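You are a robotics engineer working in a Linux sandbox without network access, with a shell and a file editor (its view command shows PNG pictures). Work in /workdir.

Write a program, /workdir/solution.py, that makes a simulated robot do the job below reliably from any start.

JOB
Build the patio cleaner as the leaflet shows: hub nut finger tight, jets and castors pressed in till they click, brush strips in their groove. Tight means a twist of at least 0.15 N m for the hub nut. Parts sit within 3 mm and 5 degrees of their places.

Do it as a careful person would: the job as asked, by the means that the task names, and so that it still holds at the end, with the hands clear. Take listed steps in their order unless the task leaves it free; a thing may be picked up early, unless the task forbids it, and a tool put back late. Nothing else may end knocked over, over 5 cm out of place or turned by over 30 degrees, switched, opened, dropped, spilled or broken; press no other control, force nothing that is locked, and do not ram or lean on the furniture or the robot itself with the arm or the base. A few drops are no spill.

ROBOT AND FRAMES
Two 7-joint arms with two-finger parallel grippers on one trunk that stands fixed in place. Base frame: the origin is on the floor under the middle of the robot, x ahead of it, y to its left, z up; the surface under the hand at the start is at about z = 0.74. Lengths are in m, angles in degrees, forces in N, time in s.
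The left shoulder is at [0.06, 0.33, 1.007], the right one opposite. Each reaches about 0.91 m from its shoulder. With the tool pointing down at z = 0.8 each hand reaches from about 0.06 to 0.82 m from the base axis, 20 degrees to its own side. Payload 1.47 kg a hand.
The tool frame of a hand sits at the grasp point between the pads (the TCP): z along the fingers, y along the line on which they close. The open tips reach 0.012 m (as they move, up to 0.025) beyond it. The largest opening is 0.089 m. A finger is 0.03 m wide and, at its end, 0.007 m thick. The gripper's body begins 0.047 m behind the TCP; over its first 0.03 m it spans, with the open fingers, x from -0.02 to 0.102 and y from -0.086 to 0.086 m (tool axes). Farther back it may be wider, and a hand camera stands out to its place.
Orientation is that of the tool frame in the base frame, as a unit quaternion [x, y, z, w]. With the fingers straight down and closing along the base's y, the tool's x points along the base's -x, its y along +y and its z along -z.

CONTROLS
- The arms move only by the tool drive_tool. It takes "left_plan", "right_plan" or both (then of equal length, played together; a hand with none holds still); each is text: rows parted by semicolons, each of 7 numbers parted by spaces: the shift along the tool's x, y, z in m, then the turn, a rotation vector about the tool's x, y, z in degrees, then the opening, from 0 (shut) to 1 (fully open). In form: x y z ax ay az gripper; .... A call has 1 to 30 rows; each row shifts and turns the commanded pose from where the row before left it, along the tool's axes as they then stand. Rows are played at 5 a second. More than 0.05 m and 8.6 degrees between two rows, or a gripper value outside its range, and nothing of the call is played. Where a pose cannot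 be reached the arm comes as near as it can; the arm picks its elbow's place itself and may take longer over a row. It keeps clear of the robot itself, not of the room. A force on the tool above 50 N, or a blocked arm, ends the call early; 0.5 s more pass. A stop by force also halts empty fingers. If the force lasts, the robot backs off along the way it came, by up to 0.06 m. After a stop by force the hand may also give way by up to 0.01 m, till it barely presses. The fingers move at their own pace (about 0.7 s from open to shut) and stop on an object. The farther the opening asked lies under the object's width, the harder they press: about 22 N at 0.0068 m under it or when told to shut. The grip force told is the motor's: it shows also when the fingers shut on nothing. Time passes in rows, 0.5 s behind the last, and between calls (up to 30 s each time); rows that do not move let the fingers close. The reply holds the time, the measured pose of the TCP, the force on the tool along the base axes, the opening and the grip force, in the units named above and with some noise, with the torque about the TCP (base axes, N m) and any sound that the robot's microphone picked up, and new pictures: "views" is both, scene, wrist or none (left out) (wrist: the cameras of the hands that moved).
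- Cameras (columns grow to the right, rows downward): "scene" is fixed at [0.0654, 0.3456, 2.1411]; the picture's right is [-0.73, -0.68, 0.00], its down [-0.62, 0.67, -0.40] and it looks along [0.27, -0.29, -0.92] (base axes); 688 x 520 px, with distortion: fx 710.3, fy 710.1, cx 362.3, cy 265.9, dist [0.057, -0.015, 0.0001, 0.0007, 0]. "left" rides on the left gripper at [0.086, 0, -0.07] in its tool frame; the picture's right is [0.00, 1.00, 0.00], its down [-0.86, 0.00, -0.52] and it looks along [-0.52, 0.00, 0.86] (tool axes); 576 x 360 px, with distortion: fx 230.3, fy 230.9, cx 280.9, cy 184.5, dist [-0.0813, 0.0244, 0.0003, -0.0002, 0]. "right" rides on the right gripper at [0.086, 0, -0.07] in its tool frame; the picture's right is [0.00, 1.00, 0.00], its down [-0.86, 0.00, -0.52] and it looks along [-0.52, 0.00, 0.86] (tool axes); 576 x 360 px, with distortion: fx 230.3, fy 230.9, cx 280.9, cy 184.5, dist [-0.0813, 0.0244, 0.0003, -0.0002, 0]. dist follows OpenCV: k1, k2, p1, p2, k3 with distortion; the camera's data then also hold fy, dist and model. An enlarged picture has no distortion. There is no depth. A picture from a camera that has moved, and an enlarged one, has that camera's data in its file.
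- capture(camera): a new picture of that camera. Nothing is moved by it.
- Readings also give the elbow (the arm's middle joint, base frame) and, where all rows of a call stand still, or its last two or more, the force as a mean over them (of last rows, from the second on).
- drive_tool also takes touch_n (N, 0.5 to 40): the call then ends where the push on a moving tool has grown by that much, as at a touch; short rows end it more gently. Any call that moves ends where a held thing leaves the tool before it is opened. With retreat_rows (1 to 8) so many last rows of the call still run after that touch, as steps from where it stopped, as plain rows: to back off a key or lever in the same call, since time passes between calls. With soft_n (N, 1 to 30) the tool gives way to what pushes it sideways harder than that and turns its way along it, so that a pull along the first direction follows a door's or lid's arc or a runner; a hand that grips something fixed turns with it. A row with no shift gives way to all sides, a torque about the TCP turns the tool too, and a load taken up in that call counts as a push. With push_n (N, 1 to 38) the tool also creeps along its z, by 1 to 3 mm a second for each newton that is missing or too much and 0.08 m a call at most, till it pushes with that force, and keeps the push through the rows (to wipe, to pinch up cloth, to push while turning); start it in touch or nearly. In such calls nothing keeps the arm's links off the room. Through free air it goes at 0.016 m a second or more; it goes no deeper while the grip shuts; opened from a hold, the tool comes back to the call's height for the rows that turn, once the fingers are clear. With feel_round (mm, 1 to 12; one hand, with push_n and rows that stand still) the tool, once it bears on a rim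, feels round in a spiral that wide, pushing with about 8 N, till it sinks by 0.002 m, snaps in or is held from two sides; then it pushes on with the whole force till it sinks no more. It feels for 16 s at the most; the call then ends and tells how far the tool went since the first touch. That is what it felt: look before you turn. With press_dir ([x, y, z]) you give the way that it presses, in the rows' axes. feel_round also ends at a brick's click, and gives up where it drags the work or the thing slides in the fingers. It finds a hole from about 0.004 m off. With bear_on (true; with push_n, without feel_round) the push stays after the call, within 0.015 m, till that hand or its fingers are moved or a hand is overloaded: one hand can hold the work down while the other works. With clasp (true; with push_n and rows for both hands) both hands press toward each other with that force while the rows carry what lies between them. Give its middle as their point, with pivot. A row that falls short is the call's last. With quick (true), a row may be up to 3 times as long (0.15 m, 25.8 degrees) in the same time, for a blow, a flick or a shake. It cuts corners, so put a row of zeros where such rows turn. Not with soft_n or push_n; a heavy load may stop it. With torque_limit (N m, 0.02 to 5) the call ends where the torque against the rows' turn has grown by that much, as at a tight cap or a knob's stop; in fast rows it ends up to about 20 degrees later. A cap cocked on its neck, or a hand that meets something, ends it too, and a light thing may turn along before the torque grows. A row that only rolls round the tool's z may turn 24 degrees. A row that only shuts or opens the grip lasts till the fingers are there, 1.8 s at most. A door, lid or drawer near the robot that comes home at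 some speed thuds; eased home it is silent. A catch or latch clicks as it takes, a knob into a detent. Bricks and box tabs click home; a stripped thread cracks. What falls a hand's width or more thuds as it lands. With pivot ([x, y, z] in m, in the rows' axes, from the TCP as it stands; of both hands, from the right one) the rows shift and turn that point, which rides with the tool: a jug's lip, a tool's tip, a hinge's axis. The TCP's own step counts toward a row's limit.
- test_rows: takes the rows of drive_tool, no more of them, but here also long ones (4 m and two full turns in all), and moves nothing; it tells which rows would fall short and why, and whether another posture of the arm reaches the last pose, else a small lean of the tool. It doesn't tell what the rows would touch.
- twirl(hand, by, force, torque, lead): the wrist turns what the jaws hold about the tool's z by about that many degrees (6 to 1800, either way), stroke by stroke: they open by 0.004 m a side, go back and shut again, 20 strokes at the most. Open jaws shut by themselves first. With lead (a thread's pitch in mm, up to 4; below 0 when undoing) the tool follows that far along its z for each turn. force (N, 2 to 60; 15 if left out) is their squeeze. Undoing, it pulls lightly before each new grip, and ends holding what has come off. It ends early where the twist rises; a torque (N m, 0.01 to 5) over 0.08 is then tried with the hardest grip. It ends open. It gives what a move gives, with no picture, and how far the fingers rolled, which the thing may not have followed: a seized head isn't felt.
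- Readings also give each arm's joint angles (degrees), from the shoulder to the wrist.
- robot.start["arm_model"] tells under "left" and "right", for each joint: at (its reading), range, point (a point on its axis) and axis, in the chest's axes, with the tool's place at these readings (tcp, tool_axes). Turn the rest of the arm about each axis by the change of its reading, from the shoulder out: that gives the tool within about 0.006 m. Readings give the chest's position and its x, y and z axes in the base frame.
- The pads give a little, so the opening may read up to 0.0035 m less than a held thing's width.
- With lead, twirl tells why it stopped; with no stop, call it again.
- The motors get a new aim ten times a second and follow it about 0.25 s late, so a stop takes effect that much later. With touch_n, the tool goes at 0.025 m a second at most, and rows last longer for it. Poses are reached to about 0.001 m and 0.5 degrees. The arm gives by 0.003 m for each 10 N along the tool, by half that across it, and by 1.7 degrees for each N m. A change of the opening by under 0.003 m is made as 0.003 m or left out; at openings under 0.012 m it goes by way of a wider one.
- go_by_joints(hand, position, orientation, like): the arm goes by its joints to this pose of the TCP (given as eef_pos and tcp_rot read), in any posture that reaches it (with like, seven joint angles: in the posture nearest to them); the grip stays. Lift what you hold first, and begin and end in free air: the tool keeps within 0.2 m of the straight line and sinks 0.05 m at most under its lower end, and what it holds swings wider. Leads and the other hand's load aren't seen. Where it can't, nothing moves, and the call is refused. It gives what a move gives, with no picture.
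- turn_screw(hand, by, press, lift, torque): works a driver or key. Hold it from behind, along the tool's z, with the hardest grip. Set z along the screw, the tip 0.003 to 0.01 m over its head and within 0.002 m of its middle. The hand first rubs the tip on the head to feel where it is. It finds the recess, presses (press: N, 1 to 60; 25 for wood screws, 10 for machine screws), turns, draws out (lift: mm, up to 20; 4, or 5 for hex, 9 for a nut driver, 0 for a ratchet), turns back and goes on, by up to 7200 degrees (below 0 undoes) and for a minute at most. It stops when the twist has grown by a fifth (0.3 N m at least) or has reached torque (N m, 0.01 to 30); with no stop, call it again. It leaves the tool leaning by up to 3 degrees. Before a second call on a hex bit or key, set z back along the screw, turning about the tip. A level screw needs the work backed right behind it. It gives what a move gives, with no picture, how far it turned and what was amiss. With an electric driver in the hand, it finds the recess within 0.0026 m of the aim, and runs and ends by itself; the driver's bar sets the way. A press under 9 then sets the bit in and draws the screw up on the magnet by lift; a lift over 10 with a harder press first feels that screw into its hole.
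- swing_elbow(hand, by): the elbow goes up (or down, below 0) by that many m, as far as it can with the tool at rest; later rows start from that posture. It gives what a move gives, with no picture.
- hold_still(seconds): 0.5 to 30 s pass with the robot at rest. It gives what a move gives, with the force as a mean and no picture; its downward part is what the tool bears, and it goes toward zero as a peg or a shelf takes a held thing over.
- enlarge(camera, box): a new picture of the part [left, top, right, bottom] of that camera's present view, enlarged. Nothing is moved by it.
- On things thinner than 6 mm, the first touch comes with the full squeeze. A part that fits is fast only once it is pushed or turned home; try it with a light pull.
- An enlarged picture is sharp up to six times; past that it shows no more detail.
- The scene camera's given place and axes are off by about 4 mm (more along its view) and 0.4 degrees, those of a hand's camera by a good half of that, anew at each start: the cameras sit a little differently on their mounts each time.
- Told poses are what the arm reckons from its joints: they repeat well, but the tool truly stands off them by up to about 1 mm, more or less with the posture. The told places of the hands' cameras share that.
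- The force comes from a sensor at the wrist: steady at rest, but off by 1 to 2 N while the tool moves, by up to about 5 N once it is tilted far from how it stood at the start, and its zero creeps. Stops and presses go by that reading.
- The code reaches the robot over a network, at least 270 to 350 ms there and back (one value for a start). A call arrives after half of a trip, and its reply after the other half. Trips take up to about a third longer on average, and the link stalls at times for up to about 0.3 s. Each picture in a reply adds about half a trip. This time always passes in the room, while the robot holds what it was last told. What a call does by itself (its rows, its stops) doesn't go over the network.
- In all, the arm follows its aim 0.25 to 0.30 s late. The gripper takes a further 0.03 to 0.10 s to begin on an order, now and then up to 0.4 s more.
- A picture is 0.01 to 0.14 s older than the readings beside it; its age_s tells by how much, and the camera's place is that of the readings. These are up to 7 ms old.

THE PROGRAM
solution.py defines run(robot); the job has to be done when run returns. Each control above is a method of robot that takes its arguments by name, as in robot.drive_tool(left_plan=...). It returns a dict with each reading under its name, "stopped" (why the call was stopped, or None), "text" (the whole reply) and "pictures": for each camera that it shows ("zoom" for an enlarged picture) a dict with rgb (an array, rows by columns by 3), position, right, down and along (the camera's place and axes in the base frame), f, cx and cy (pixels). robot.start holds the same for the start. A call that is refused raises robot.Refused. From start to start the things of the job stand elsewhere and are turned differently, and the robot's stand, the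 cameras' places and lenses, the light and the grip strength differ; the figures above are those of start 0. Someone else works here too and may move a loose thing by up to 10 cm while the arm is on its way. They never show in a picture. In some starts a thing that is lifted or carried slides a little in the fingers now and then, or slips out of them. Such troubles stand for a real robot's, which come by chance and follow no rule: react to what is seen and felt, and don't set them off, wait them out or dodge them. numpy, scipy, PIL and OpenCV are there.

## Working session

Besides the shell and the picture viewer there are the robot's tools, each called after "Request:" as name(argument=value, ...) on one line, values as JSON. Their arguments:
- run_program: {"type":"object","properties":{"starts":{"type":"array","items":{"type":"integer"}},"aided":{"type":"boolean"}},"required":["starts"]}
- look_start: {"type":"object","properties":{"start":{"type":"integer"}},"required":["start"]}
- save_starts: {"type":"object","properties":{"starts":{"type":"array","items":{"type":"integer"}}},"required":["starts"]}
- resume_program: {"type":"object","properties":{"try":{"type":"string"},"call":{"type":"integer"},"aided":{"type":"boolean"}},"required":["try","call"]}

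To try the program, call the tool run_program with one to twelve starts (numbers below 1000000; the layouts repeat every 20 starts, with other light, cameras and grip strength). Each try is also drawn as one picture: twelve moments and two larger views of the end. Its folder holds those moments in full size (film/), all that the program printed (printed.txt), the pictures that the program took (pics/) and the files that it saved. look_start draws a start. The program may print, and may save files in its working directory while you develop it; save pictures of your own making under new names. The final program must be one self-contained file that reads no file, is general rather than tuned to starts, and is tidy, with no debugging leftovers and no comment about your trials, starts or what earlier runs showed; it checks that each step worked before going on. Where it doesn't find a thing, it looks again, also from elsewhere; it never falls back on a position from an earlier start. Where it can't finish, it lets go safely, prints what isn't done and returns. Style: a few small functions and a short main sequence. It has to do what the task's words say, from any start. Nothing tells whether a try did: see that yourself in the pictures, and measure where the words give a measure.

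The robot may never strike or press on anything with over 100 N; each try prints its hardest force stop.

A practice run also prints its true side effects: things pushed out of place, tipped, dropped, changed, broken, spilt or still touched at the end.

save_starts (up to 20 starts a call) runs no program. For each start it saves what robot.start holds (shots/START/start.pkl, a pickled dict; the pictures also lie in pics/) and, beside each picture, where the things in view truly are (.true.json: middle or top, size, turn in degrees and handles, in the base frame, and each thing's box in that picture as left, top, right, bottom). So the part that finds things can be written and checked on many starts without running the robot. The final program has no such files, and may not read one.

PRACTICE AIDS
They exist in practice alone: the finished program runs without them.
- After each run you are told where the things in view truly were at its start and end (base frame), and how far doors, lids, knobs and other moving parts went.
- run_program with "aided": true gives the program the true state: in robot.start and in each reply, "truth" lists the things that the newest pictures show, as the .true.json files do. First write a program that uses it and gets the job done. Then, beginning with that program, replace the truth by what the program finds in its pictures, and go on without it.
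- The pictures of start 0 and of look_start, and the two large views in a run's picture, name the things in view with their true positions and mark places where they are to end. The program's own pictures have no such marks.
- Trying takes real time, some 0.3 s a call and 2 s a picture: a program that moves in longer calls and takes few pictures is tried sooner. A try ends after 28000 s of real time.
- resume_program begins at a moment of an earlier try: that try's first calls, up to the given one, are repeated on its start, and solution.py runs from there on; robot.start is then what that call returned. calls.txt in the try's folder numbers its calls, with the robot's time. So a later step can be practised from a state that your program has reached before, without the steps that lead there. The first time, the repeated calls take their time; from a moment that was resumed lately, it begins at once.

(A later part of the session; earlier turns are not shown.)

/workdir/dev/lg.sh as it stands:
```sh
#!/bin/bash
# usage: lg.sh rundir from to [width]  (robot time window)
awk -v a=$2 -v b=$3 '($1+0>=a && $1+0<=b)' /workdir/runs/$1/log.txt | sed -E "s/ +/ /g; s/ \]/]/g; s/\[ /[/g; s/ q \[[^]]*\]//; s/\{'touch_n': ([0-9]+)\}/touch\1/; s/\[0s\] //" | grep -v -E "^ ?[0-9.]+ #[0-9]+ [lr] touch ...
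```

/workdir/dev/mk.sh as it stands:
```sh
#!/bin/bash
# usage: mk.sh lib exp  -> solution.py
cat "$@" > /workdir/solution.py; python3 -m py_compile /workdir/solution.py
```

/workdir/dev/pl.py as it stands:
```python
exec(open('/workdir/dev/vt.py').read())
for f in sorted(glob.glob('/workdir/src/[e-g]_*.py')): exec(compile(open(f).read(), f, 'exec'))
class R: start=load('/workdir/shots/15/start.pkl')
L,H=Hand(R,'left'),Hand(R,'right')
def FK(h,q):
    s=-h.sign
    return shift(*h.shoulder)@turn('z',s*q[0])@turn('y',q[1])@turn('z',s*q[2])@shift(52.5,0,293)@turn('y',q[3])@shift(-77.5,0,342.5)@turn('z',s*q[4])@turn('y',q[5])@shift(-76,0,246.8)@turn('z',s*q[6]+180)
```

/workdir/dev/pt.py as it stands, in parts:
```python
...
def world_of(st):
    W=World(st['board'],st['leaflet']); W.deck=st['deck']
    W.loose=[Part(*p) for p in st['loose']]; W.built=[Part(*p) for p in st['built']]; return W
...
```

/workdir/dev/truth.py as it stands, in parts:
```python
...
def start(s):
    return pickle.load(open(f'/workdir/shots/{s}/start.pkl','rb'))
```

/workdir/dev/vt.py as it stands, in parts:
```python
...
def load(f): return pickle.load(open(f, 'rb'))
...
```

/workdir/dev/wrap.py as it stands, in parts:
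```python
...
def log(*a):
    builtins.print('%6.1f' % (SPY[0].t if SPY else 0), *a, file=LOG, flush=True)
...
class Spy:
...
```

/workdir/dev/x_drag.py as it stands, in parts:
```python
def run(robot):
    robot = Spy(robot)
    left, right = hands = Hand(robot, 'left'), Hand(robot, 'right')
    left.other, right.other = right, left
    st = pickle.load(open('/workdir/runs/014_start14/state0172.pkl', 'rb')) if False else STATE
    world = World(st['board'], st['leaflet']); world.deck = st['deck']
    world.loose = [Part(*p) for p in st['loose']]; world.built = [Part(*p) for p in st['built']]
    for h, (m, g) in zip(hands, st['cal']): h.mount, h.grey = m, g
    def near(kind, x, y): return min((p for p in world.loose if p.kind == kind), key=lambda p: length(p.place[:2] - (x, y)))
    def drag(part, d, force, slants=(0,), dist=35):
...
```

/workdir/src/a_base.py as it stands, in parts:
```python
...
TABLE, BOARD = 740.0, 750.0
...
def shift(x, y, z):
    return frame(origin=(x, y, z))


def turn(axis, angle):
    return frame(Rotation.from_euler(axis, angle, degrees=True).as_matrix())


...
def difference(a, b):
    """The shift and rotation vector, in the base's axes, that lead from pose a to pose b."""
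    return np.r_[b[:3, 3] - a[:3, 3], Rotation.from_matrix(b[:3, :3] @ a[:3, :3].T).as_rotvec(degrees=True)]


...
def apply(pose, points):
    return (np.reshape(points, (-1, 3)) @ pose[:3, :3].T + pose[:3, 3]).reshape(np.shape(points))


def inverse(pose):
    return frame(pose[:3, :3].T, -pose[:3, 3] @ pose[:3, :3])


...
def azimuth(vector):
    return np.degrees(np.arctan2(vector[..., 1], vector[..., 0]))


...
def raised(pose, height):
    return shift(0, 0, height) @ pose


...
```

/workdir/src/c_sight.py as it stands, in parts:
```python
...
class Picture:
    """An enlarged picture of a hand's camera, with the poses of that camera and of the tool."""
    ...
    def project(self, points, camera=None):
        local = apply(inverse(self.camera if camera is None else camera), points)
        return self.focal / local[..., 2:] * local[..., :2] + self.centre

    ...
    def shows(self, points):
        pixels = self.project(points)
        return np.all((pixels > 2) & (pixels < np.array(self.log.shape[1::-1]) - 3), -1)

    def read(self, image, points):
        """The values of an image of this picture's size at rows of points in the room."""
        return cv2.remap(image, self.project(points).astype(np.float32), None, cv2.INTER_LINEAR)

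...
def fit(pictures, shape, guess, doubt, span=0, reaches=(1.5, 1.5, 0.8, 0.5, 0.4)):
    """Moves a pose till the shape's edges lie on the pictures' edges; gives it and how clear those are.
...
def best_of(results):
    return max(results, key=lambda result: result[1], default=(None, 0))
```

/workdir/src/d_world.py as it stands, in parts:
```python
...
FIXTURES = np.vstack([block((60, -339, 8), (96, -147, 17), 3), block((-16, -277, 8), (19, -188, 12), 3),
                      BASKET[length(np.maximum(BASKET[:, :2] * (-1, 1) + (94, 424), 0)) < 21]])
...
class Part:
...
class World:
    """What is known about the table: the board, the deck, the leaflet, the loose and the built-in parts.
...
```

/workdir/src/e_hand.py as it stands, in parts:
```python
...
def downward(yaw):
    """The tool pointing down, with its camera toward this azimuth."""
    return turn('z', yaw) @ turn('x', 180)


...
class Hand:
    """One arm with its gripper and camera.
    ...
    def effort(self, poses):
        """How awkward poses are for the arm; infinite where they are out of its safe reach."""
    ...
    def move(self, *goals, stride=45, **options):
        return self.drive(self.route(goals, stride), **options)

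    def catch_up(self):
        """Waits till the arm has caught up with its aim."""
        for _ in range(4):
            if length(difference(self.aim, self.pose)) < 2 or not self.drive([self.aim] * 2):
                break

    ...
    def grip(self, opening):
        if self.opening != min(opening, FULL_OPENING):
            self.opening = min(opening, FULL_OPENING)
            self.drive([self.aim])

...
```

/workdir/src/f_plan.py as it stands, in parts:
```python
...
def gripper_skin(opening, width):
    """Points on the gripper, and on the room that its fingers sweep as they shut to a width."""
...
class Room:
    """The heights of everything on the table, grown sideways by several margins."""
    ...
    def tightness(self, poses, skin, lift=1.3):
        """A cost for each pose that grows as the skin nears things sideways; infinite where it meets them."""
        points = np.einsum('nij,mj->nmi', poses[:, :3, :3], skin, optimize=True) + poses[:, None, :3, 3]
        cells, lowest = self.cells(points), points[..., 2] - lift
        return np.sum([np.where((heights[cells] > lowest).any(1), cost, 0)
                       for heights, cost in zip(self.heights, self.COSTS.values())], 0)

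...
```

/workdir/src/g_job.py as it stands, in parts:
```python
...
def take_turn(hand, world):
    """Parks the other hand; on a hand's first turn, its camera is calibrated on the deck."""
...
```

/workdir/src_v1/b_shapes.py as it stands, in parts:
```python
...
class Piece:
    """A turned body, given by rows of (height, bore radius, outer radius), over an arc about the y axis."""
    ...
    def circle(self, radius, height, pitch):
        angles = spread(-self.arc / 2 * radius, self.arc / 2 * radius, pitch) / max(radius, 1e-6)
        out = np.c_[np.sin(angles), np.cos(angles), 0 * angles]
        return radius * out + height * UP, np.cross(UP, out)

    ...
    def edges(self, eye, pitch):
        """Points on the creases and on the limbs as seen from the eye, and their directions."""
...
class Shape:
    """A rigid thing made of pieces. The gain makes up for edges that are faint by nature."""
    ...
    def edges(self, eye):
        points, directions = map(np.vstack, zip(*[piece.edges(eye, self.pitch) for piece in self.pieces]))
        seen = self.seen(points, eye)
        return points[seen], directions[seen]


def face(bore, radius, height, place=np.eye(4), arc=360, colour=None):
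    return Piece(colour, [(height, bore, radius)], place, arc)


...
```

```bash
cd /workdir; ls shots | tr '\n' ' '; cat > dev/mkstate.py <<'E'
import pickle,sys,numpy as np
run,f=sys.argv[1:3]; st=pickle.load(open(f'/workdir/runs/{run}/{f}.pkl','rb'))
if 'cal' not in st:
    import glob
    st['cal']=pickle.load(open(sorted(glob.glob(f'/workdir/runs/{run}/state*.pkl'))[-1],'rb'))['cal']
s=pickle.load(open('/workdir/shots/%s/start.pkl'%run.split('start')[1],'rb'))
st['lens']={k:{a:b for a,b in s['pictures'][k].items() if a!='rgb'} for k in ('left','right')}
open('/workdir/dev/x_state.py','w').write('''
STATE = pickle.loads(%r)
def setup(robot):
    robot = Spy(robot); st = STATE
    robot.start = dict(robot.start, pictures={k: dict(v, rgb=np.zeros((360, 576, 3))) for k, v in st['lens'].items()})
    left, right = hands = Hand(robot, 'left'), Hand(robot, 'right')
    left.other, right.other = right, left
    world = World(st['board'], st['leaflet']); world.deck = st['deck']
    world.loose = [Part(*p) for p in st['loose']]; world.built = [Part(*p) for p in st['built']]
    for h, (m, g) in zip(hands, st['cal']): h.mount, h.grey = m, g
    return hands, world
'''%pickle.dumps(st))
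E
python3 dev/mkstate.py 014_start14 state0172; python3 - <<'E'
p='/workdir/dev/x_drag.py'; s=open(p).read()
a=s.index("    robot = Spy(robot)"); b=s.index("    def near")
open(p,'w').write(s[:a]+"    hands, world = setup(robot)\n"+s[b:])
E
dev/mk.sh src/[a-g]_*.py dev/wrap.py dev/x_state.py dev/x_drag.py
```

```text
0 1 10 11 12 13 14 15 16 17 18 19 2 3 4 5 6 7 8 9 
```

Request:
resume_program(try="014_start14", call=172, aided=true)

```text
start 14: the program ran to its end; ended at 811 s after 110 calls; force stops 0; side effects: none; picture: runs/016_start14/film.png
truly, at the start (base frame, m): ball bearing middle [0.313, -0.129, 0.752], turned 51.0 degrees; nylon sleeve middle [0.525, -0.254, 0.755], turned 107.0 degrees; spray bar middle [0.427, -0.2, 0.758], turned -90.0 degrees; brush strip middle [0.383, 0.29, 0.766], turned -90.0 degrees; brush strip middle [0.445, 0.29, 0.766], turned -90.0 degrees; brush strip middle [0.551, 0.37, 0.766], turned -85.0 degrees; brush strip middle [0.624, 0.299, 0.766], turned -99.0 degrees; hub nut middle [0.371, -0.307, 0.757], turned 131.0 degrees; water jet middle [0.605, -0.117, 0.759], turned 23.0 degrees; water jet middle [0.467, -0.257, 0.759], turned -65.0 degrees; ball castor middle [0.48, -0.102, 0.764], turned 157.0 degrees; ball castor middle [0.534, -0.113, 0.764], turned -134.0 degrees; ball castor middle [0.645, -0.295, 0.754], turned -41.0 degrees; ball castor middle [0.534, -0.298, 0.764], turned 151.0 degrees; cleaner deck middle [0.495, 0.05, 0.779], turned -90.0 degrees; cleaner job board middle [0.475, 0.05, 0.754], turned -90.0 degrees
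truly, at the end (base frame, m): ball bearing middle [0.497, 0.051, 0.765], turned -93.0 degrees; nylon sleeve middle [0.497, 0.051, 0.775], turned 117.0 degrees; spray bar middle [0.497, 0.051, 0.788], turned -93.0 degrees; brush strip middle [0.385, 0.32, 0.766], turned -90.0 degrees; brush strip middle [0.446, 0.29, 0.766], turned -90.0 degrees; brush strip middle [0.545, 0.403, 0.764], turned -86.0 degrees; brush strip middle [0.625, 0.3, 0.766], turned -99.0 degrees; hub nut middle [0.497, 0.051, 0.804], turned -177.0 degrees; water jet middle [0.617, -0.102, 0.759], turned 82.0 degrees; water jet middle [0.503, -0.261, 0.762], turned -33.0 degrees; ball castor middle [0.47, -0.106, 0.764], turned 162.0 degrees; ball castor middle [0.534, -0.113, 0.764], turned -134.0 degrees; ball castor middle [0.644, -0.294, 0.754], turned -39.0 degrees; ball castor middle [0.533, -0.298, 0.763], turned 137.0 degrees; cleaner deck middle [0.497, 0.051, 0.779], turned -93.0 degrees; cleaner job board middle [0.475, 0.05, 0.754], turned -90.0 degrees
```

```bash
cd /workdir; d=$(ls -d runs/* | tail -1); dev/lg.sh ${d#runs/} 0 9999 170
```

```text
 572.3 #8 r touch2 [606.7 -119.1 792.2] w0.0 F [0. -0.2 0.5] ['touched']
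 574.0 #9 r {'push_n': 3} [606.9 -119. 792.1] w0.0 F [-0.3 -0.3 3.2] []
 576.9 #10 r {'push_n': 3} [615.6 -90.5 794.7] w0.0 F [0.5 0. 2.5] []
 588.4 DRAG jet axis az -53 d az 73 F 3 finger [8.7 28.5 2.6] part [11.6 15.2 -0.1] tilt 93
 607.4 #25 r touch2 [468.8 -258.3 792.5] w0.0 F [-0.2 0.1 0.3] ['touched']
 609.0 #26 r {'push_n': 3} [469. -258.1 792.3] w0.0 F [-1.1 0.1 3.9] []
 612.4 #27 r {'push_n': 3} [501.9 -269.2 792.1] w0.0 F [0. 0.2 0.] []
 618.6 DRAG jet axis az -18 d az -18 F 3 finger [32.9 -11.1 -0.2] part [18.3 -8.1 2.9] tilt 180
 636.7 #38 r touch2 [485.5 -265.2 798.1] w0.0 F [0.2 0.3 0.] ['touched']
 638.3 #39 r {'push_n': 5} [486.2 -265. 797.8] w0.0 F [-1. 0.8 5.4] []
 640.6 #40 r {'push_n': 5} [505.2 -260.9 798.4] w0.0 F [-1.4 -0.4 4.8] []
 651.6 DRAG jet axis az -167 d az 13 F 5 finger [19. 4.1 0.6] part [18.1 3.4 0.2] tilt 180
 670.5 #55 r touch2 [478.1 -105.3 800.4] w0.0 F [0.1 0.3 -0.3] ['touched']
 672.1 #56 r {'push_n': 3} [478.6 -104.9 800.3] w0.0 F [0.4 0.7 2.8] []
 675.4 #57 r {'push_n': 3} [442.5 -105.2 799.1] w0.0 F [0.4 1.2 1.5] []
 681.5 DRAG castor axis az -114 d az 180 F 3 finger [-36.1 -0.3 -1.2] part [-10.1 -9.8 1.1] tilt 90
 732.2 #75 r touch2 [456.3 -120.4 799.4] w0.0 F [0.4 0.4 -0.7] ['touched']
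 733.9 #76 r {'push_n': 3} [457.4 -119.5 799.7] w0.0 F [0.4 0.1 2.2] []
 737.1 #77 r {'push_n': 3} [443.1 -152.2 788.5] w0.0 F [0.5 0.3 -0.6] []
 744.5 DRAG castor axis az -113 d az -113 F 3 finger [-14.3 -32.7 -11.2] part [1.1 4.9 0.9] tilt 90
 770.6 #91 l touch2 [387.3 290.4 805.8] w0.0 F [-0.1 0. 0.6] ['touched']
 772.3 #92 l {'push_n': 3} [387.7 290.6 805.7] w0.0 F [-0.4 -0.8 3.1] []
 775.6 #93 l {'push_n': 3} [388.7 325.9 805.6] w0.0 F [-0.4 -0.9 3.8] []
 780.9 DRAG strip axis az -24 d az 90 F 3 finger [1. 35.3 -0.1] part [1.3 29.4 0.1] tilt 0
 800.0 #104 l touch2 [555.4 370.5 805.7] w0.0 F [-0.3 -0.3 0.9] ['touched']
 801.7 #105 l {'push_n': 3} [556.1 371.1 805.7] w0.0 F [-0.8 -0.1 3.2] []
 805.0 #106 l {'push_n': 3} [555.5 406.1 806.] w0.0 F [-0.1 -1.1 3.9] []
 810.4 DRAG strip axis az 46 d az 90 F 3 finger [-0.6 35. 0.3] part [-6.6 32.4 -1.9] tilt 15
```

```bash
cd /workdir; cat > dev/ov.py <<'E'
"""overlay of the fixed points of a saved state on pictures: ov.py run statefile k,k,k"""
exec(open('/workdir/dev/pt.py').read().split("if __name__")[0])
ims=[]
for run,f,k in eval(sys.argv[1]):
    W=world_of(load('/workdir/runs/%s/%s.pkl'%(run,f))); d=load('/workdir/runs/%s/z%03d.pkl'%(run,k)); P=Picture(d,d['mount'],d['grey']); im=np.ascontiguousarray(d['rgb'][...,::-1])
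    foot=apply(W.leaflet,[(0,y,0) for y in range(-210,211,5)]+[apply(turn('y',-63),(x,y,0)) for x in range(0,298,5) for y in (-210,210)])
    edge=apply(W.board,[(x,y,0) for x in range(-175,136,5) for y in (-360,360)]+[(x,y,0) for x in (-175,135) for y in range(-360,361,5)])
    fx=apply(W.board,FIXTURES); 
    for pts,c in ((foot,(0,0,255)),(edge,(0,255,255)),(fx[(np.abs(fx[:,2]-762)<.6)|(np.abs(fx[:,2]-767)<.6)][::3],(255,0,255))):
        for u,v in P.project(pts[P.shows(pts)]): cv2.circle(im,(int(u),int(v)),1,c,-1)
    ims.append(im)
ims+=[ims[0]*0]*(len(ims)%2)
cv2.imwrite('/workdir/pics/a.png',np.vstack([np.hstack(ims[i:i+2]) for i in range(0,len(ims),2)]))
E
python3 dev/ov.py "[('014_start12','insp105',k) for k in (105,107,108,109)]"; OMP_NUM_THREADS=1 python3 dev/p2.py 014_start12/insp105.pkl; python3 dev/ov.py "[('014_start12','insp105',k) for k in (105,107,108,109)]"; dev/lg.sh 014_start12 1224 1290 200
```

```text
014_start12/insp105.pkl castor [ 630. -169.  753.] leaflet [653. -94. 740.] 2 board [444.9 -49.8 750.1] 0.1 deck [446.3 -49.5 749.9]
   least -3.1 skin [-15.    21.55  24.87] at [ 609.4 -172.3  744.4] l lean15/+0 roll-28
1235.5 scan z114 #489 [5s] str(409,189)0.64 str(469,190)0.61 str(598,267)0.55 cas(629,-169)0.54 str(308,197)0.53 cas(364,-280)0.38
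1247.5 inspect z116 #493 [2s] castor [632 -175 753] err [0.6 0.5 -0.2] tilt 90/90 yaw 20.6/-159.0 q0.61
1247.5 choose_way z116 #494 [1s] c36.7 r [628 -183 776] lean 25 cam+19 roll -87 w26+10 in hand [-10. -0. 21.9] RELAY r [340 -365 786] lean 25 cam+19 roll 65
1263.7 pick z117 #502 ok w25.5 fit q0.63 d [0.5 0.2 0.1 -0. -0. -0.]
1279.4 lay_down z117 #507 castor [328. -373.3 762.5] tilt 90 r [341 -376 864] lean 25 cam+19 roll 67
```

View /workdir/pics/a.png

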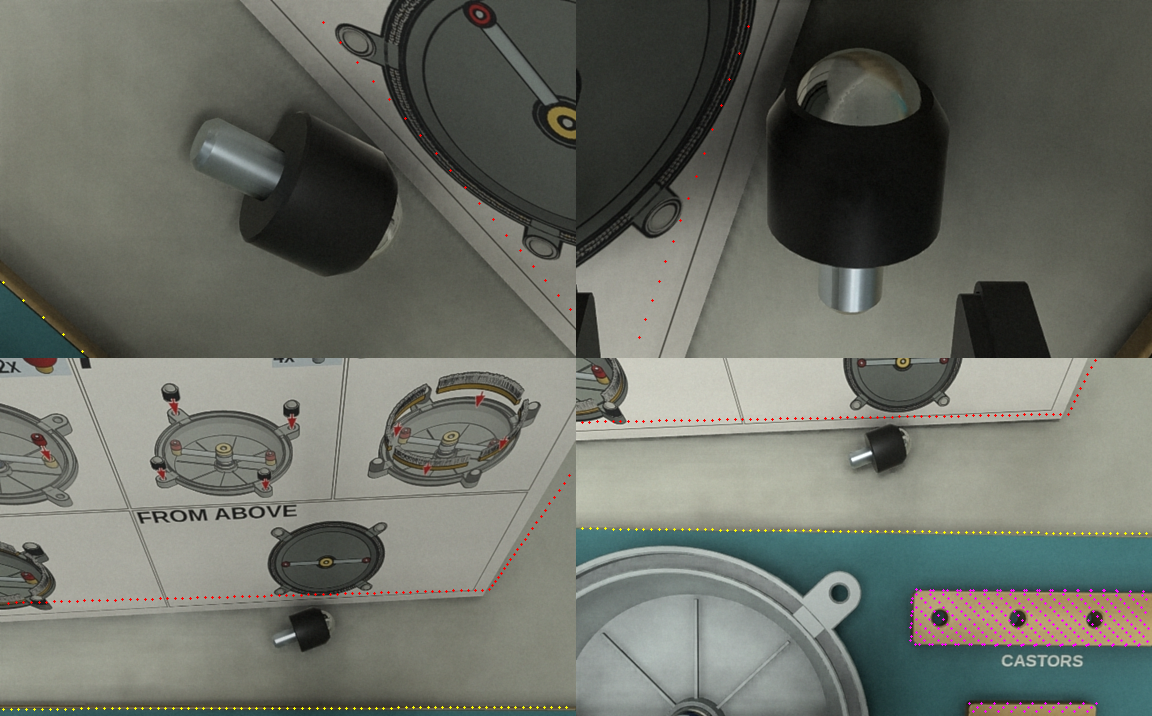

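```bash
cd /workdir; cat > dev/lf.py <<'E'
exec(open('/workdir/dev/pt.py').read().split("if __name__")[0])
ims=[]
for d in sorted(glob.glob('/workdir/runs/014_*')):
    W=world_of(load(sorted(glob.glob(d+'/state*.pkl'))[0])); z=load(d+'/z002.pkl'); P=Picture(z,z['mount'],z['grey'])
    g=np.moveaxis(np.mgrid[135:-25:-1,230:-230:-1,:1],0,-1)[:,:,0].astype(float)
    im=np.ascontiguousarray(P.read(z['rgb'],apply(W.leaflet@turn('y',-63),g))[...,::-1])
    im[135,::4]=(0,0,255); im[::4,20]=(0,0,255); im[::4,440]=(0,0,255)
    cv2.putText(im,d.split('start')[1]+' %.0f'%azimuth(W.leaflet[:3,0]),(3,14),0,.5,(0,255,255),1,cv2.LINE_AA); ims.append(im)
cv2.imwrite('/workdir/pics/a.png',np.vstack([np.hstack(ims[i:i+3]) for i in range(0,len(ims),3)]))
E
python3 dev/lf.py
```

```text
(no output)
```

View /workdir/pics/a.png

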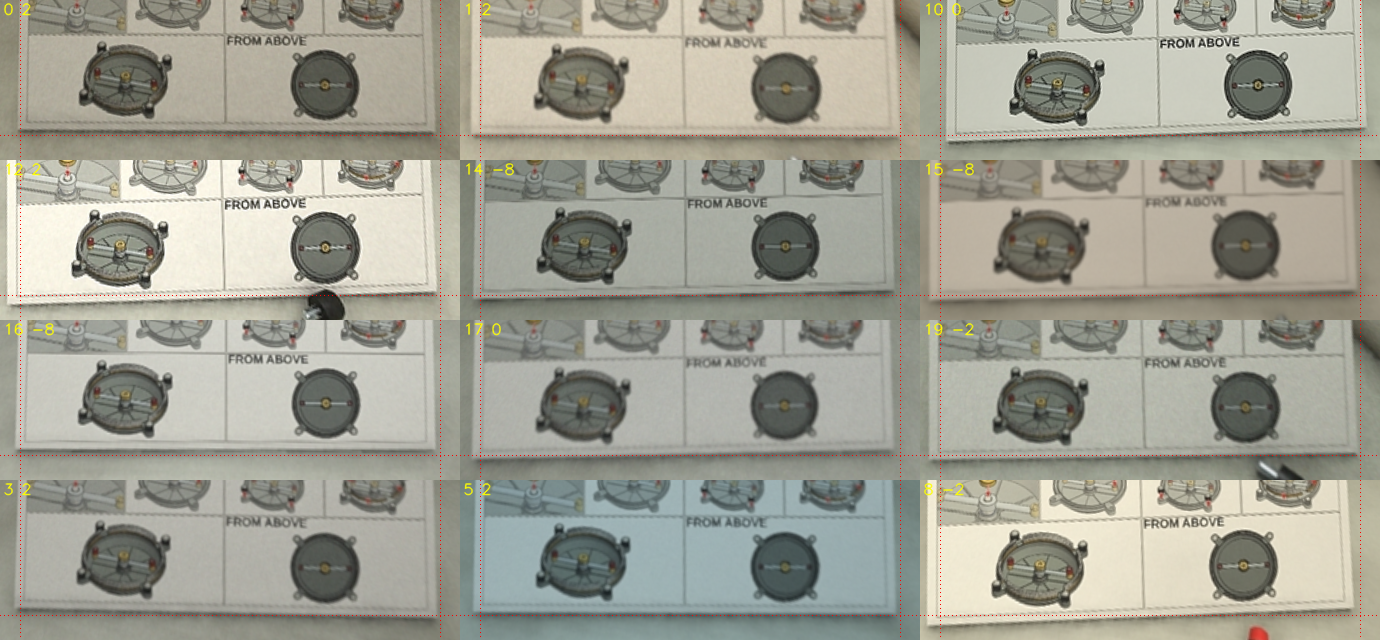

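```bash
cd /workdir; cat > dev/lf.py <<'E'
exec(open('/workdir/dev/pt.py').read().split("if __name__")[0])
SL=turn('y',-63)
def rule(x,y,size,yaw,r=0.8): return Piece(None,[(0,0,r),(size,0,r)],SL@shift(x,y,0)@turn('z',yaw)@turn('y',90))
PRINT=Shape(4,face(0,34,0,SL@shift(49,-99,0)),rule(0,-210,420,90,.1),rule(96,-203,406,90),rule(7,0,89,0),*[rule(0,y,130,0,.1) for y in (-210,210)])
ims=[]
for d in sorted(glob.glob('/workdir/runs/014_*')):
    st=load(sorted(glob.glob(d+'/state*.pkl'))[0]); W=world_of(st); z=load(d+'/z002.pkl'); P=Picture(z,st['cal'][0][0],z['grey'])
    t0=time.time(); pose,q=best_of(fit([P],PRINT,W.leaflet@turn('z',yaw),(8,8,0.05,0.02,0.02,2),span=10,reaches=(3,2,1.5,1)) for yaw in (-3,-1.5,0,1.5,3))
    print(d[-7:],difference(W.leaflet,pose).round(1),round(q,2),apply(inverse(W.board),pose[:3,3]).round(1),round(time.time()-t0,1))
    g=np.moveaxis(np.mgrid[135:-25:-1,230:-230:-1,:1],0,-1)[:,:,0].astype(float)
    im=np.ascontiguousarray(P.read(z['rgb'],apply(pose@turn('y',-63),g))[...,::-1])
    for x,y,_ in apply(inverse(SL),PRINT.edges(np.array([-300,0,300.]))[0]): im[int(round(135-x)),int(round(230-y))]=(0,0,255)
    ims.append(im)
cv2.imwrite('/workdir/pics/a.png',np.vstack([np.hstack(ims[i:i+3]) for i in range(0,len(ims),3)]))
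E
OMP_NUM_THREADS=1 python3 dev/lf.py
```

```text
_start0 [ 7.2  5.5  0.  -0.  -0.  -0.3] 0.55 [181.  -11.4 -10. ] 0.2
_start1 [ 5.9 10.7  0.   0.  -0.  -0.3] 0.52 [198.2 -82.  -10.1] 0.2
start10 [ 0.7 -9.9  0.   0.  -0.   1.9] 0.56 [223.3  58.5 -10. ] 0.2
start12 [-7.8  8.2  0.   0.  -0.   1.5] 0.56 [200.5 -36.6 -10. ] 0.2
start14 [-0.   4.7  0.   0.  -0.   1.2] 0.54 [201.3  43.6 -10. ] 0.3
start15 [ 2.6  6.4  0.   0.  -0.   1.4] 0.49 [226.4 -40.7 -10. ] 0.3
start16 [ 5.4 -2.1  0.  -0.   0.   0. ] 0.52 [223.1   6.1 -10. ] 0.3
start17 [ 2.   4.9  0.   0.  -0.   1.3] 0.51 [210.4  97.2 -10. ] 0.3
start19 [-1.4  7.9  0.  -0.  -0.   0.8] 0.53 [200.3 -79.2 -10.1] 0.3
_start3 [ 2.   9.4 -0.   0.   0.  -1.3] 0.53 [180.8 -14.3 -10. ] 0.3
_start5 [-0.6  6.8  0.  -0.  -0.  -0.4] 0.52 [235.1 -12.8 -10. ] 0.3
_start8 [-2.9  9.1  0.  -0.   0.   2.1] 0.55 [188.9  10.6 -10. ] 0.3
```

View /workdir/pics/a.png

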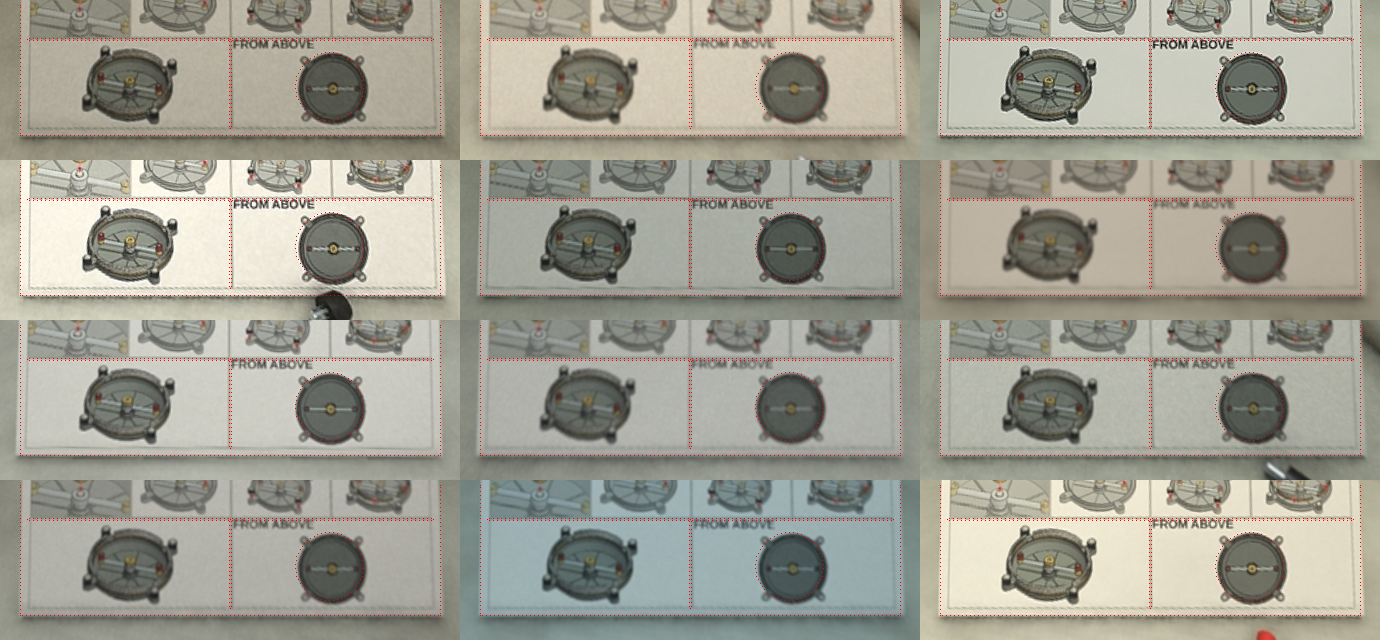

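```bash
cd /workdir; dev/lg.sh 014_start16 1690 2010 190 | grep -v -E "touch|pick z"
```

```text
1698.2 #689 r {'push_n': 14} [633.7 -50.1 843.8] w0.0 F [-2.8 -3.8 15.2] ['heard: snap']
1699.4 press_home z151 #690 True
1714.6 follow_deck z155 #701 [3s] True deck [545 50 779] err [1.1 -0.9 0.1] tilt 0/0 yaw -3.5/-93.0
1714.6 look_at_seat z155 #701 [4s] castor [635 -52 798] err [0.4 -1.1 -0.7] tilt 0/0 yaw -153.4/-64.0 q0.63 off [0.2 -0.3 0.3] []
1714.6 install z155 #701 [10s] ======== castor True
1735.0 inspect z157 #707 [2s] strip [717 363 756] err [-0.3 0.1 0.9] tilt 90/92 yaw -93.0/-93.0 q0.69
1735.0 choose_way z157 #708 [1s] c27.6 l [720 424 778] lean 0 cam+0 roll 79 w31+10 in hand [-60.6 5.5 34.1] RELAY l [661 548 784] lean 55 cam-0 roll 10
1767.8 release before z159 l [698 549 774] lean 55 cam+0 roll 12 w31.4 strip [655 503 761] err [0.3 0.9 0.4] tilt 35/36 yaw -149.8/-150.0
1769.7 release opened z160 l [699 549 775] lean 55 cam+0 roll 12 w39.0 strip [655 503 761] err [-9.7 13.9 6.4] tilt 35/92 yaw -149.8/-129.0
1773.3 release back z161 l [737 572 789] lean 55 cam+0 roll 11 w39.0 strip [655 503 761] err [-9.7 13.9 6.4] tilt 35/92 yaw -149.8/-129.0
1774.9 lay_down z161 #725 [1s] strip [660.9 493.2 740.] tilt 0 l [737 572 829] lean 55 cam+0 roll 11
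1785.1 inspect z163 #730 [2s] strip [665 489 756] err [-0.4 0.3 0.9] tilt 90/92 yaw -129.4/-129.0 q0.62
1785.1 choose_way z163 #731 [1s] c28.5 l [703 536 778] lean 0 cam+0 roll 33 w31+10 in hand [-60.4 5.5 34.7] RELAY l [661 549 785] lean 55 cam-0 roll 10
1815.6 release before z165 l [624 548 774] lean 55 cam+0 roll 9 w30.7 strip [581 502 761] err [0.3 0.2 -0.3] tilt 35/35 yaw -149.8/-150.0
1817.3 release opened z166 l [625 549 774] lean 55 cam+0 roll 9 w38.1 strip [581 502 761] err [-11.7 15.2 5.7] tilt 35/92 yaw -149.8/-130.0
1820.9 release back z167 l [663 571 789] lean 55 cam-0 roll 8 w38.4 strip [581 502 761] err [-11.7 15.2 5.7] tilt 35/92 yaw -149.8/-130.0
1823.3 lay_down z167 #747 [1s] strip [586.9 492.6 740.] tilt 0 l [663 571 829] lean 55 cam+0 roll 8
1834.2 inspect z169 #752 [2s] strip [593 488 755] err [-0.5 0.6 0.5] tilt 90/92 yaw -130.3/-130.0 q0.61
1834.2 choose_way z169 #753 [1s] c30.5 l [632 534 778] lean 0 cam+0 roll 30 w31+10 in hand [-60.5 5.5 34.4] RELAY l [624 549 785] lean 55 cam-0 roll 9
1863.2 release before z171 l [514 549 774] lean 55 cam+0 roll 5 w31.4 strip [471 503 761] err [0. -0.8 0.1] tilt 35/36 yaw -149.7/-150.0
1865.0 release opened z172 l [514 550 774] lean 55 cam+0 roll 4 w39.0 strip [471 503 761] err [-12. 15.2 6.1] tilt 35/92 yaw -149.7/-128.0
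1868.8 release back z173 l [552 572 789] lean 55 cam+0 roll 4 w39.0 strip [471 503 761] err [-12. 15.2 6.1] tilt 35/92 yaw -149.7/-128.0
1870.5 lay_down z173 #769 [1s] strip [476.7 493.6 740.] tilt 0 l [553 572 829] lean 55 cam+0 roll 4
1880.9 inspect z175 #774 [3s] strip [483 488 756] err [-0.3 0.3 0.7] tilt 90/92 yaw -127.9/-128.0 q0.61
1880.9 choose_way z175 #775 [1s] c32.7 l [520 536 778] lean 0 cam+0 roll 28 w31+10 in hand [-60.5 5.5 34.5] RELAY l [513 549 785] lean 55 cam+0 roll 4
1910.9 release before z177 l [439 550 774] lean 55 cam+0 roll 0 w30.7 strip [396 504 761] err [0.7 -0.2 0.1] tilt 35/35 yaw -149.8/-150.0
1912.7 release opened z178 l [439 550 774] lean 55 cam+0 roll 0 w38.1 strip [396 504 761] err [-11.3 16.8 6.1] tilt 35/92 yaw -149.8/-123.0
1916.3 release back z179 l [478 572 789] lean 55 cam+0 roll 0 w38.4 strip [396 504 761] err [-11.3 16.8 6.1] tilt 35/92 yaw -149.8/-123.0
1918.0 lay_down z179 #791 [1s] strip [401.4 494.1 740.] tilt 0 l [478 573 829] lean 55 cam+0 roll 0
1928.1 inspect z181 #796 [2s] strip [406 486 754] err [-0.6 -0.6 -0.9] tilt 91/92 yaw -123.2/-123.0 q0.66
1928.1 choose_way z181 #797 [1s] c34.9 l [440 537 776] lean 1 cam+0 roll 28 w31+10 in hand [-60.6 5.5 33.9] RELAY l [439 549 784] lean 55 cam-0 roll -0
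1971.3 release before z183 l [454 -377 779] lean 55 cam+0 roll 61 w30.7 strip [394 -396 767] err [0.1 -0.7 -0.3] tilt 35/35 yaw -180.0/-180.0
1973.0 release opened z184 l [454 -377 780] lean 55 cam+0 roll 61 w38.1 strip [394 -396 767] err [-2.9 28.3 11.7] tilt 35/92 yaw -180.0/-168.0
1976.7 release back z185 l [499 -378 795] lean 55 cam+0 roll 59 w38.4 strip [394 -396 767] err [-2.9 28.3 11.7] tilt 35/92 yaw -180.0/-168.0
1979.0 lay_down z185 #817 [1s] strip [394.1 -406.9 740.] tilt 0 l [499 -377 834] lean 55 cam+0 roll 59
2001.2 inspect z187 #827 [2s] NONE for strip [394. -407. 740.] q1.00
```

```bash
cd /workdir; cat > dev/x_clear.py <<'E'

def run(robot):
    hands, world = setup(robot)
    hand = hands[0]; take_turn(hand, world)
    for opening, tilts in ((39, [('x', 0), ('x', 50), ('x', 55), ('x', 60), ('x', 65), ('x', 70)]), (18, [('x', 40), ('x', 50), ('x', 60), ('x', 70)]), (26, [('y', 50), ('y', 60), ('y', 70)])):
        hand.grip(opening)
        for axis, a in tilts:
            poses = np.array([shift(700, 560, 0) @ downward(yaw) @ turn(axis, s * a) for yaw in range(0, 360, 15) for s in ((1, -1) if axis == 'x' else (1, -1))])
            poses = poses[poses[:, 2, 0] >= -0.01]
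            skin = gripper_skin(hand.width, hand.width)
            poses = np.array([raised(p, TABLE - apply(p, skin)[:, 2].min()) for p in poses])
            pose = poses[(hand.effort(poses) + Room(world).tightness(raised(poses, 3), skin)).argmin()]
            hand.move(raised(hand.aim, 40)); hand.move(raised(pose, 12)); hand.catch_up()
            hand.move(raised(pose, -30), stride=2, touch_n=2)
            log('CLEAR', axis, a, 'w%.1f' % hand.width, 'tcp above table %.1f' % (hand.pose[2, 3] - TABLE), 'model %.1f' % (pose[2, 3] - TABLE), 'lowest skin', skin[apply(pose, skin)[:, 2].argmin()])
        hand.move(raised(hand.aim, 40))
E
dev/mk.sh src/[a-g]_*.py dev/wrap.py dev/x_state.py dev/x_clear.py
```

```text
(no output)
```

Request:
resume_program(try="014_start14", call=172)

```text
start 14: the program ran to its end; ended at 684 s after 57 calls; force stops 0; side effects: none; picture: runs/017_start14/film.png
truly, at the start (base frame, m): ball bearing middle [0.313, -0.129, 0.752], turned 51.0 degrees; nylon sleeve middle [0.525, -0.254, 0.755], turned 107.0 degrees; spray bar middle [0.427, -0.2, 0.758], turned -90.0 degrees; brush strip middle [0.383, 0.29, 0.766], turned -90.0 degrees; brush strip middle [0.445, 0.29, 0.766], turned -90.0 degrees; brush strip middle [0.551, 0.37, 0.766], turned -85.0 degrees; brush strip middle [0.624, 0.299, 0.766], turned -99.0 degrees; hub nut middle [0.371, -0.307, 0.757], turned 131.0 degrees; water jet middle [0.605, -0.117, 0.759], turned 23.0 degrees; water jet middle [0.467, -0.257, 0.759], turned -65.0 degrees; ball castor middle [0.48, -0.102, 0.764], turned 157.0 degrees; ball castor middle [0.534, -0.113, 0.764], turned -134.0 degrees; ball castor middle [0.645, -0.295, 0.754], turned -41.0 degrees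; ball castor middle [0.534, -0.298, 0.764], turned 151.0 degrees; cleaner deck middle [0.495, 0.05, 0.779], turned -90.0 degrees; cleaner job board middle [0.475, 0.05, 0.754], turned -90.0 degrees
truly, at the end (base frame, m): ball bearing middle [0.497, 0.051, 0.765], turned -93.0 degrees; nylon sleeve middle [0.497, 0.051, 0.775], turned 117.0 degrees; spray bar middle [0.497, 0.051, 0.788], turned -93.0 degrees; brush strip middle [0.383, 0.29, 0.766], turned -90.0 degrees; brush strip middle [0.445, 0.29, 0.766], turned -90.0 degrees; brush strip middle [0.551, 0.37, 0.766], turned -85.0 degrees; brush strip middle [0.625, 0.3, 0.766], turned -99.0 degrees; hub nut middle [0.497, 0.051, 0.804], turned -177.0 degrees; water jet middle [0.606, -0.117, 0.759], turned 23.0 degrees; water jet middle [0.467, -0.257, 0.759], turned -65.0 degrees; ball castor middle [0.48, -0.102, 0.764], turned 157.0 degrees; ball castor middle [0.534, -0.113, 0.764], turned -134.0 degrees; ball castor middle [0.645, -0.294, 0.754], turned -40.0 degrees; ball castor middle [0.533, -0.298, 0.763], turned 137.0 degrees
```

```bash
cd /workdir; d=$(ls -d runs/* | tail -1); grep -E "CLEAR|Error" $d/log.txt
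```

```text
 572.5 CLEAR x 0 w38.9 tcp above table 24.2 model 24.0 lowest skin [-15.   19.4  24. ]
 580.4 CLEAR x 50 w38.9 tcp above table 35.9 model 37.8 lowest skin [-26.   64.5 -18. ]
 588.8 CLEAR x 55 w38.9 tcp above table 36.7 model 42.5 lowest skin [-26.   64.5 -18. ]
 594.9 CLEAR x 60 w38.9 tcp above table 37.1 model 46.8 lowest skin [-26.   64.5 -18. ]
 605.2 CLEAR x 65 w38.9 tcp above table 42.3 model 50.8 lowest skin [-26.  -64.5 -18. ]
 611.7 CLEAR x 70 w38.9 tcp above table 49.1 model 54.4 lowest skin [-26.  -64.5 -18. ]
 624.1 CLEAR x 40 w17.7 tcp above table 28.7 model 29.4 lowest skin [-15.   15.9  25. ]
 631.0 CLEAR x 50 w17.7 tcp above table 28.6 model 30.3 lowest skin [-26.   53.9 -17. ]
 636.9 CLEAR x 60 w17.9 tcp above table 30.8 model 38.1 lowest skin [-26.   53.9 -17. ]
 646.4 CLEAR x 70 w17.9 tcp above table 42.1 model 44.9 lowest skin [-26. -54. -17.]
 664.1 CLEAR y 50 w26.0 tcp above table 27.7 model 27.5 lowest skin [-15.   13.   24.9]
 676.5 CLEAR y 60 w26.0 tcp above table 25.8 model 25.4 lowest skin [-15.   13.   24.9]
 682.8 CLEAR y 70 w26.0 tcp above table 24.2 model 29.9 lowest skin [-58.   6. -72.]
```

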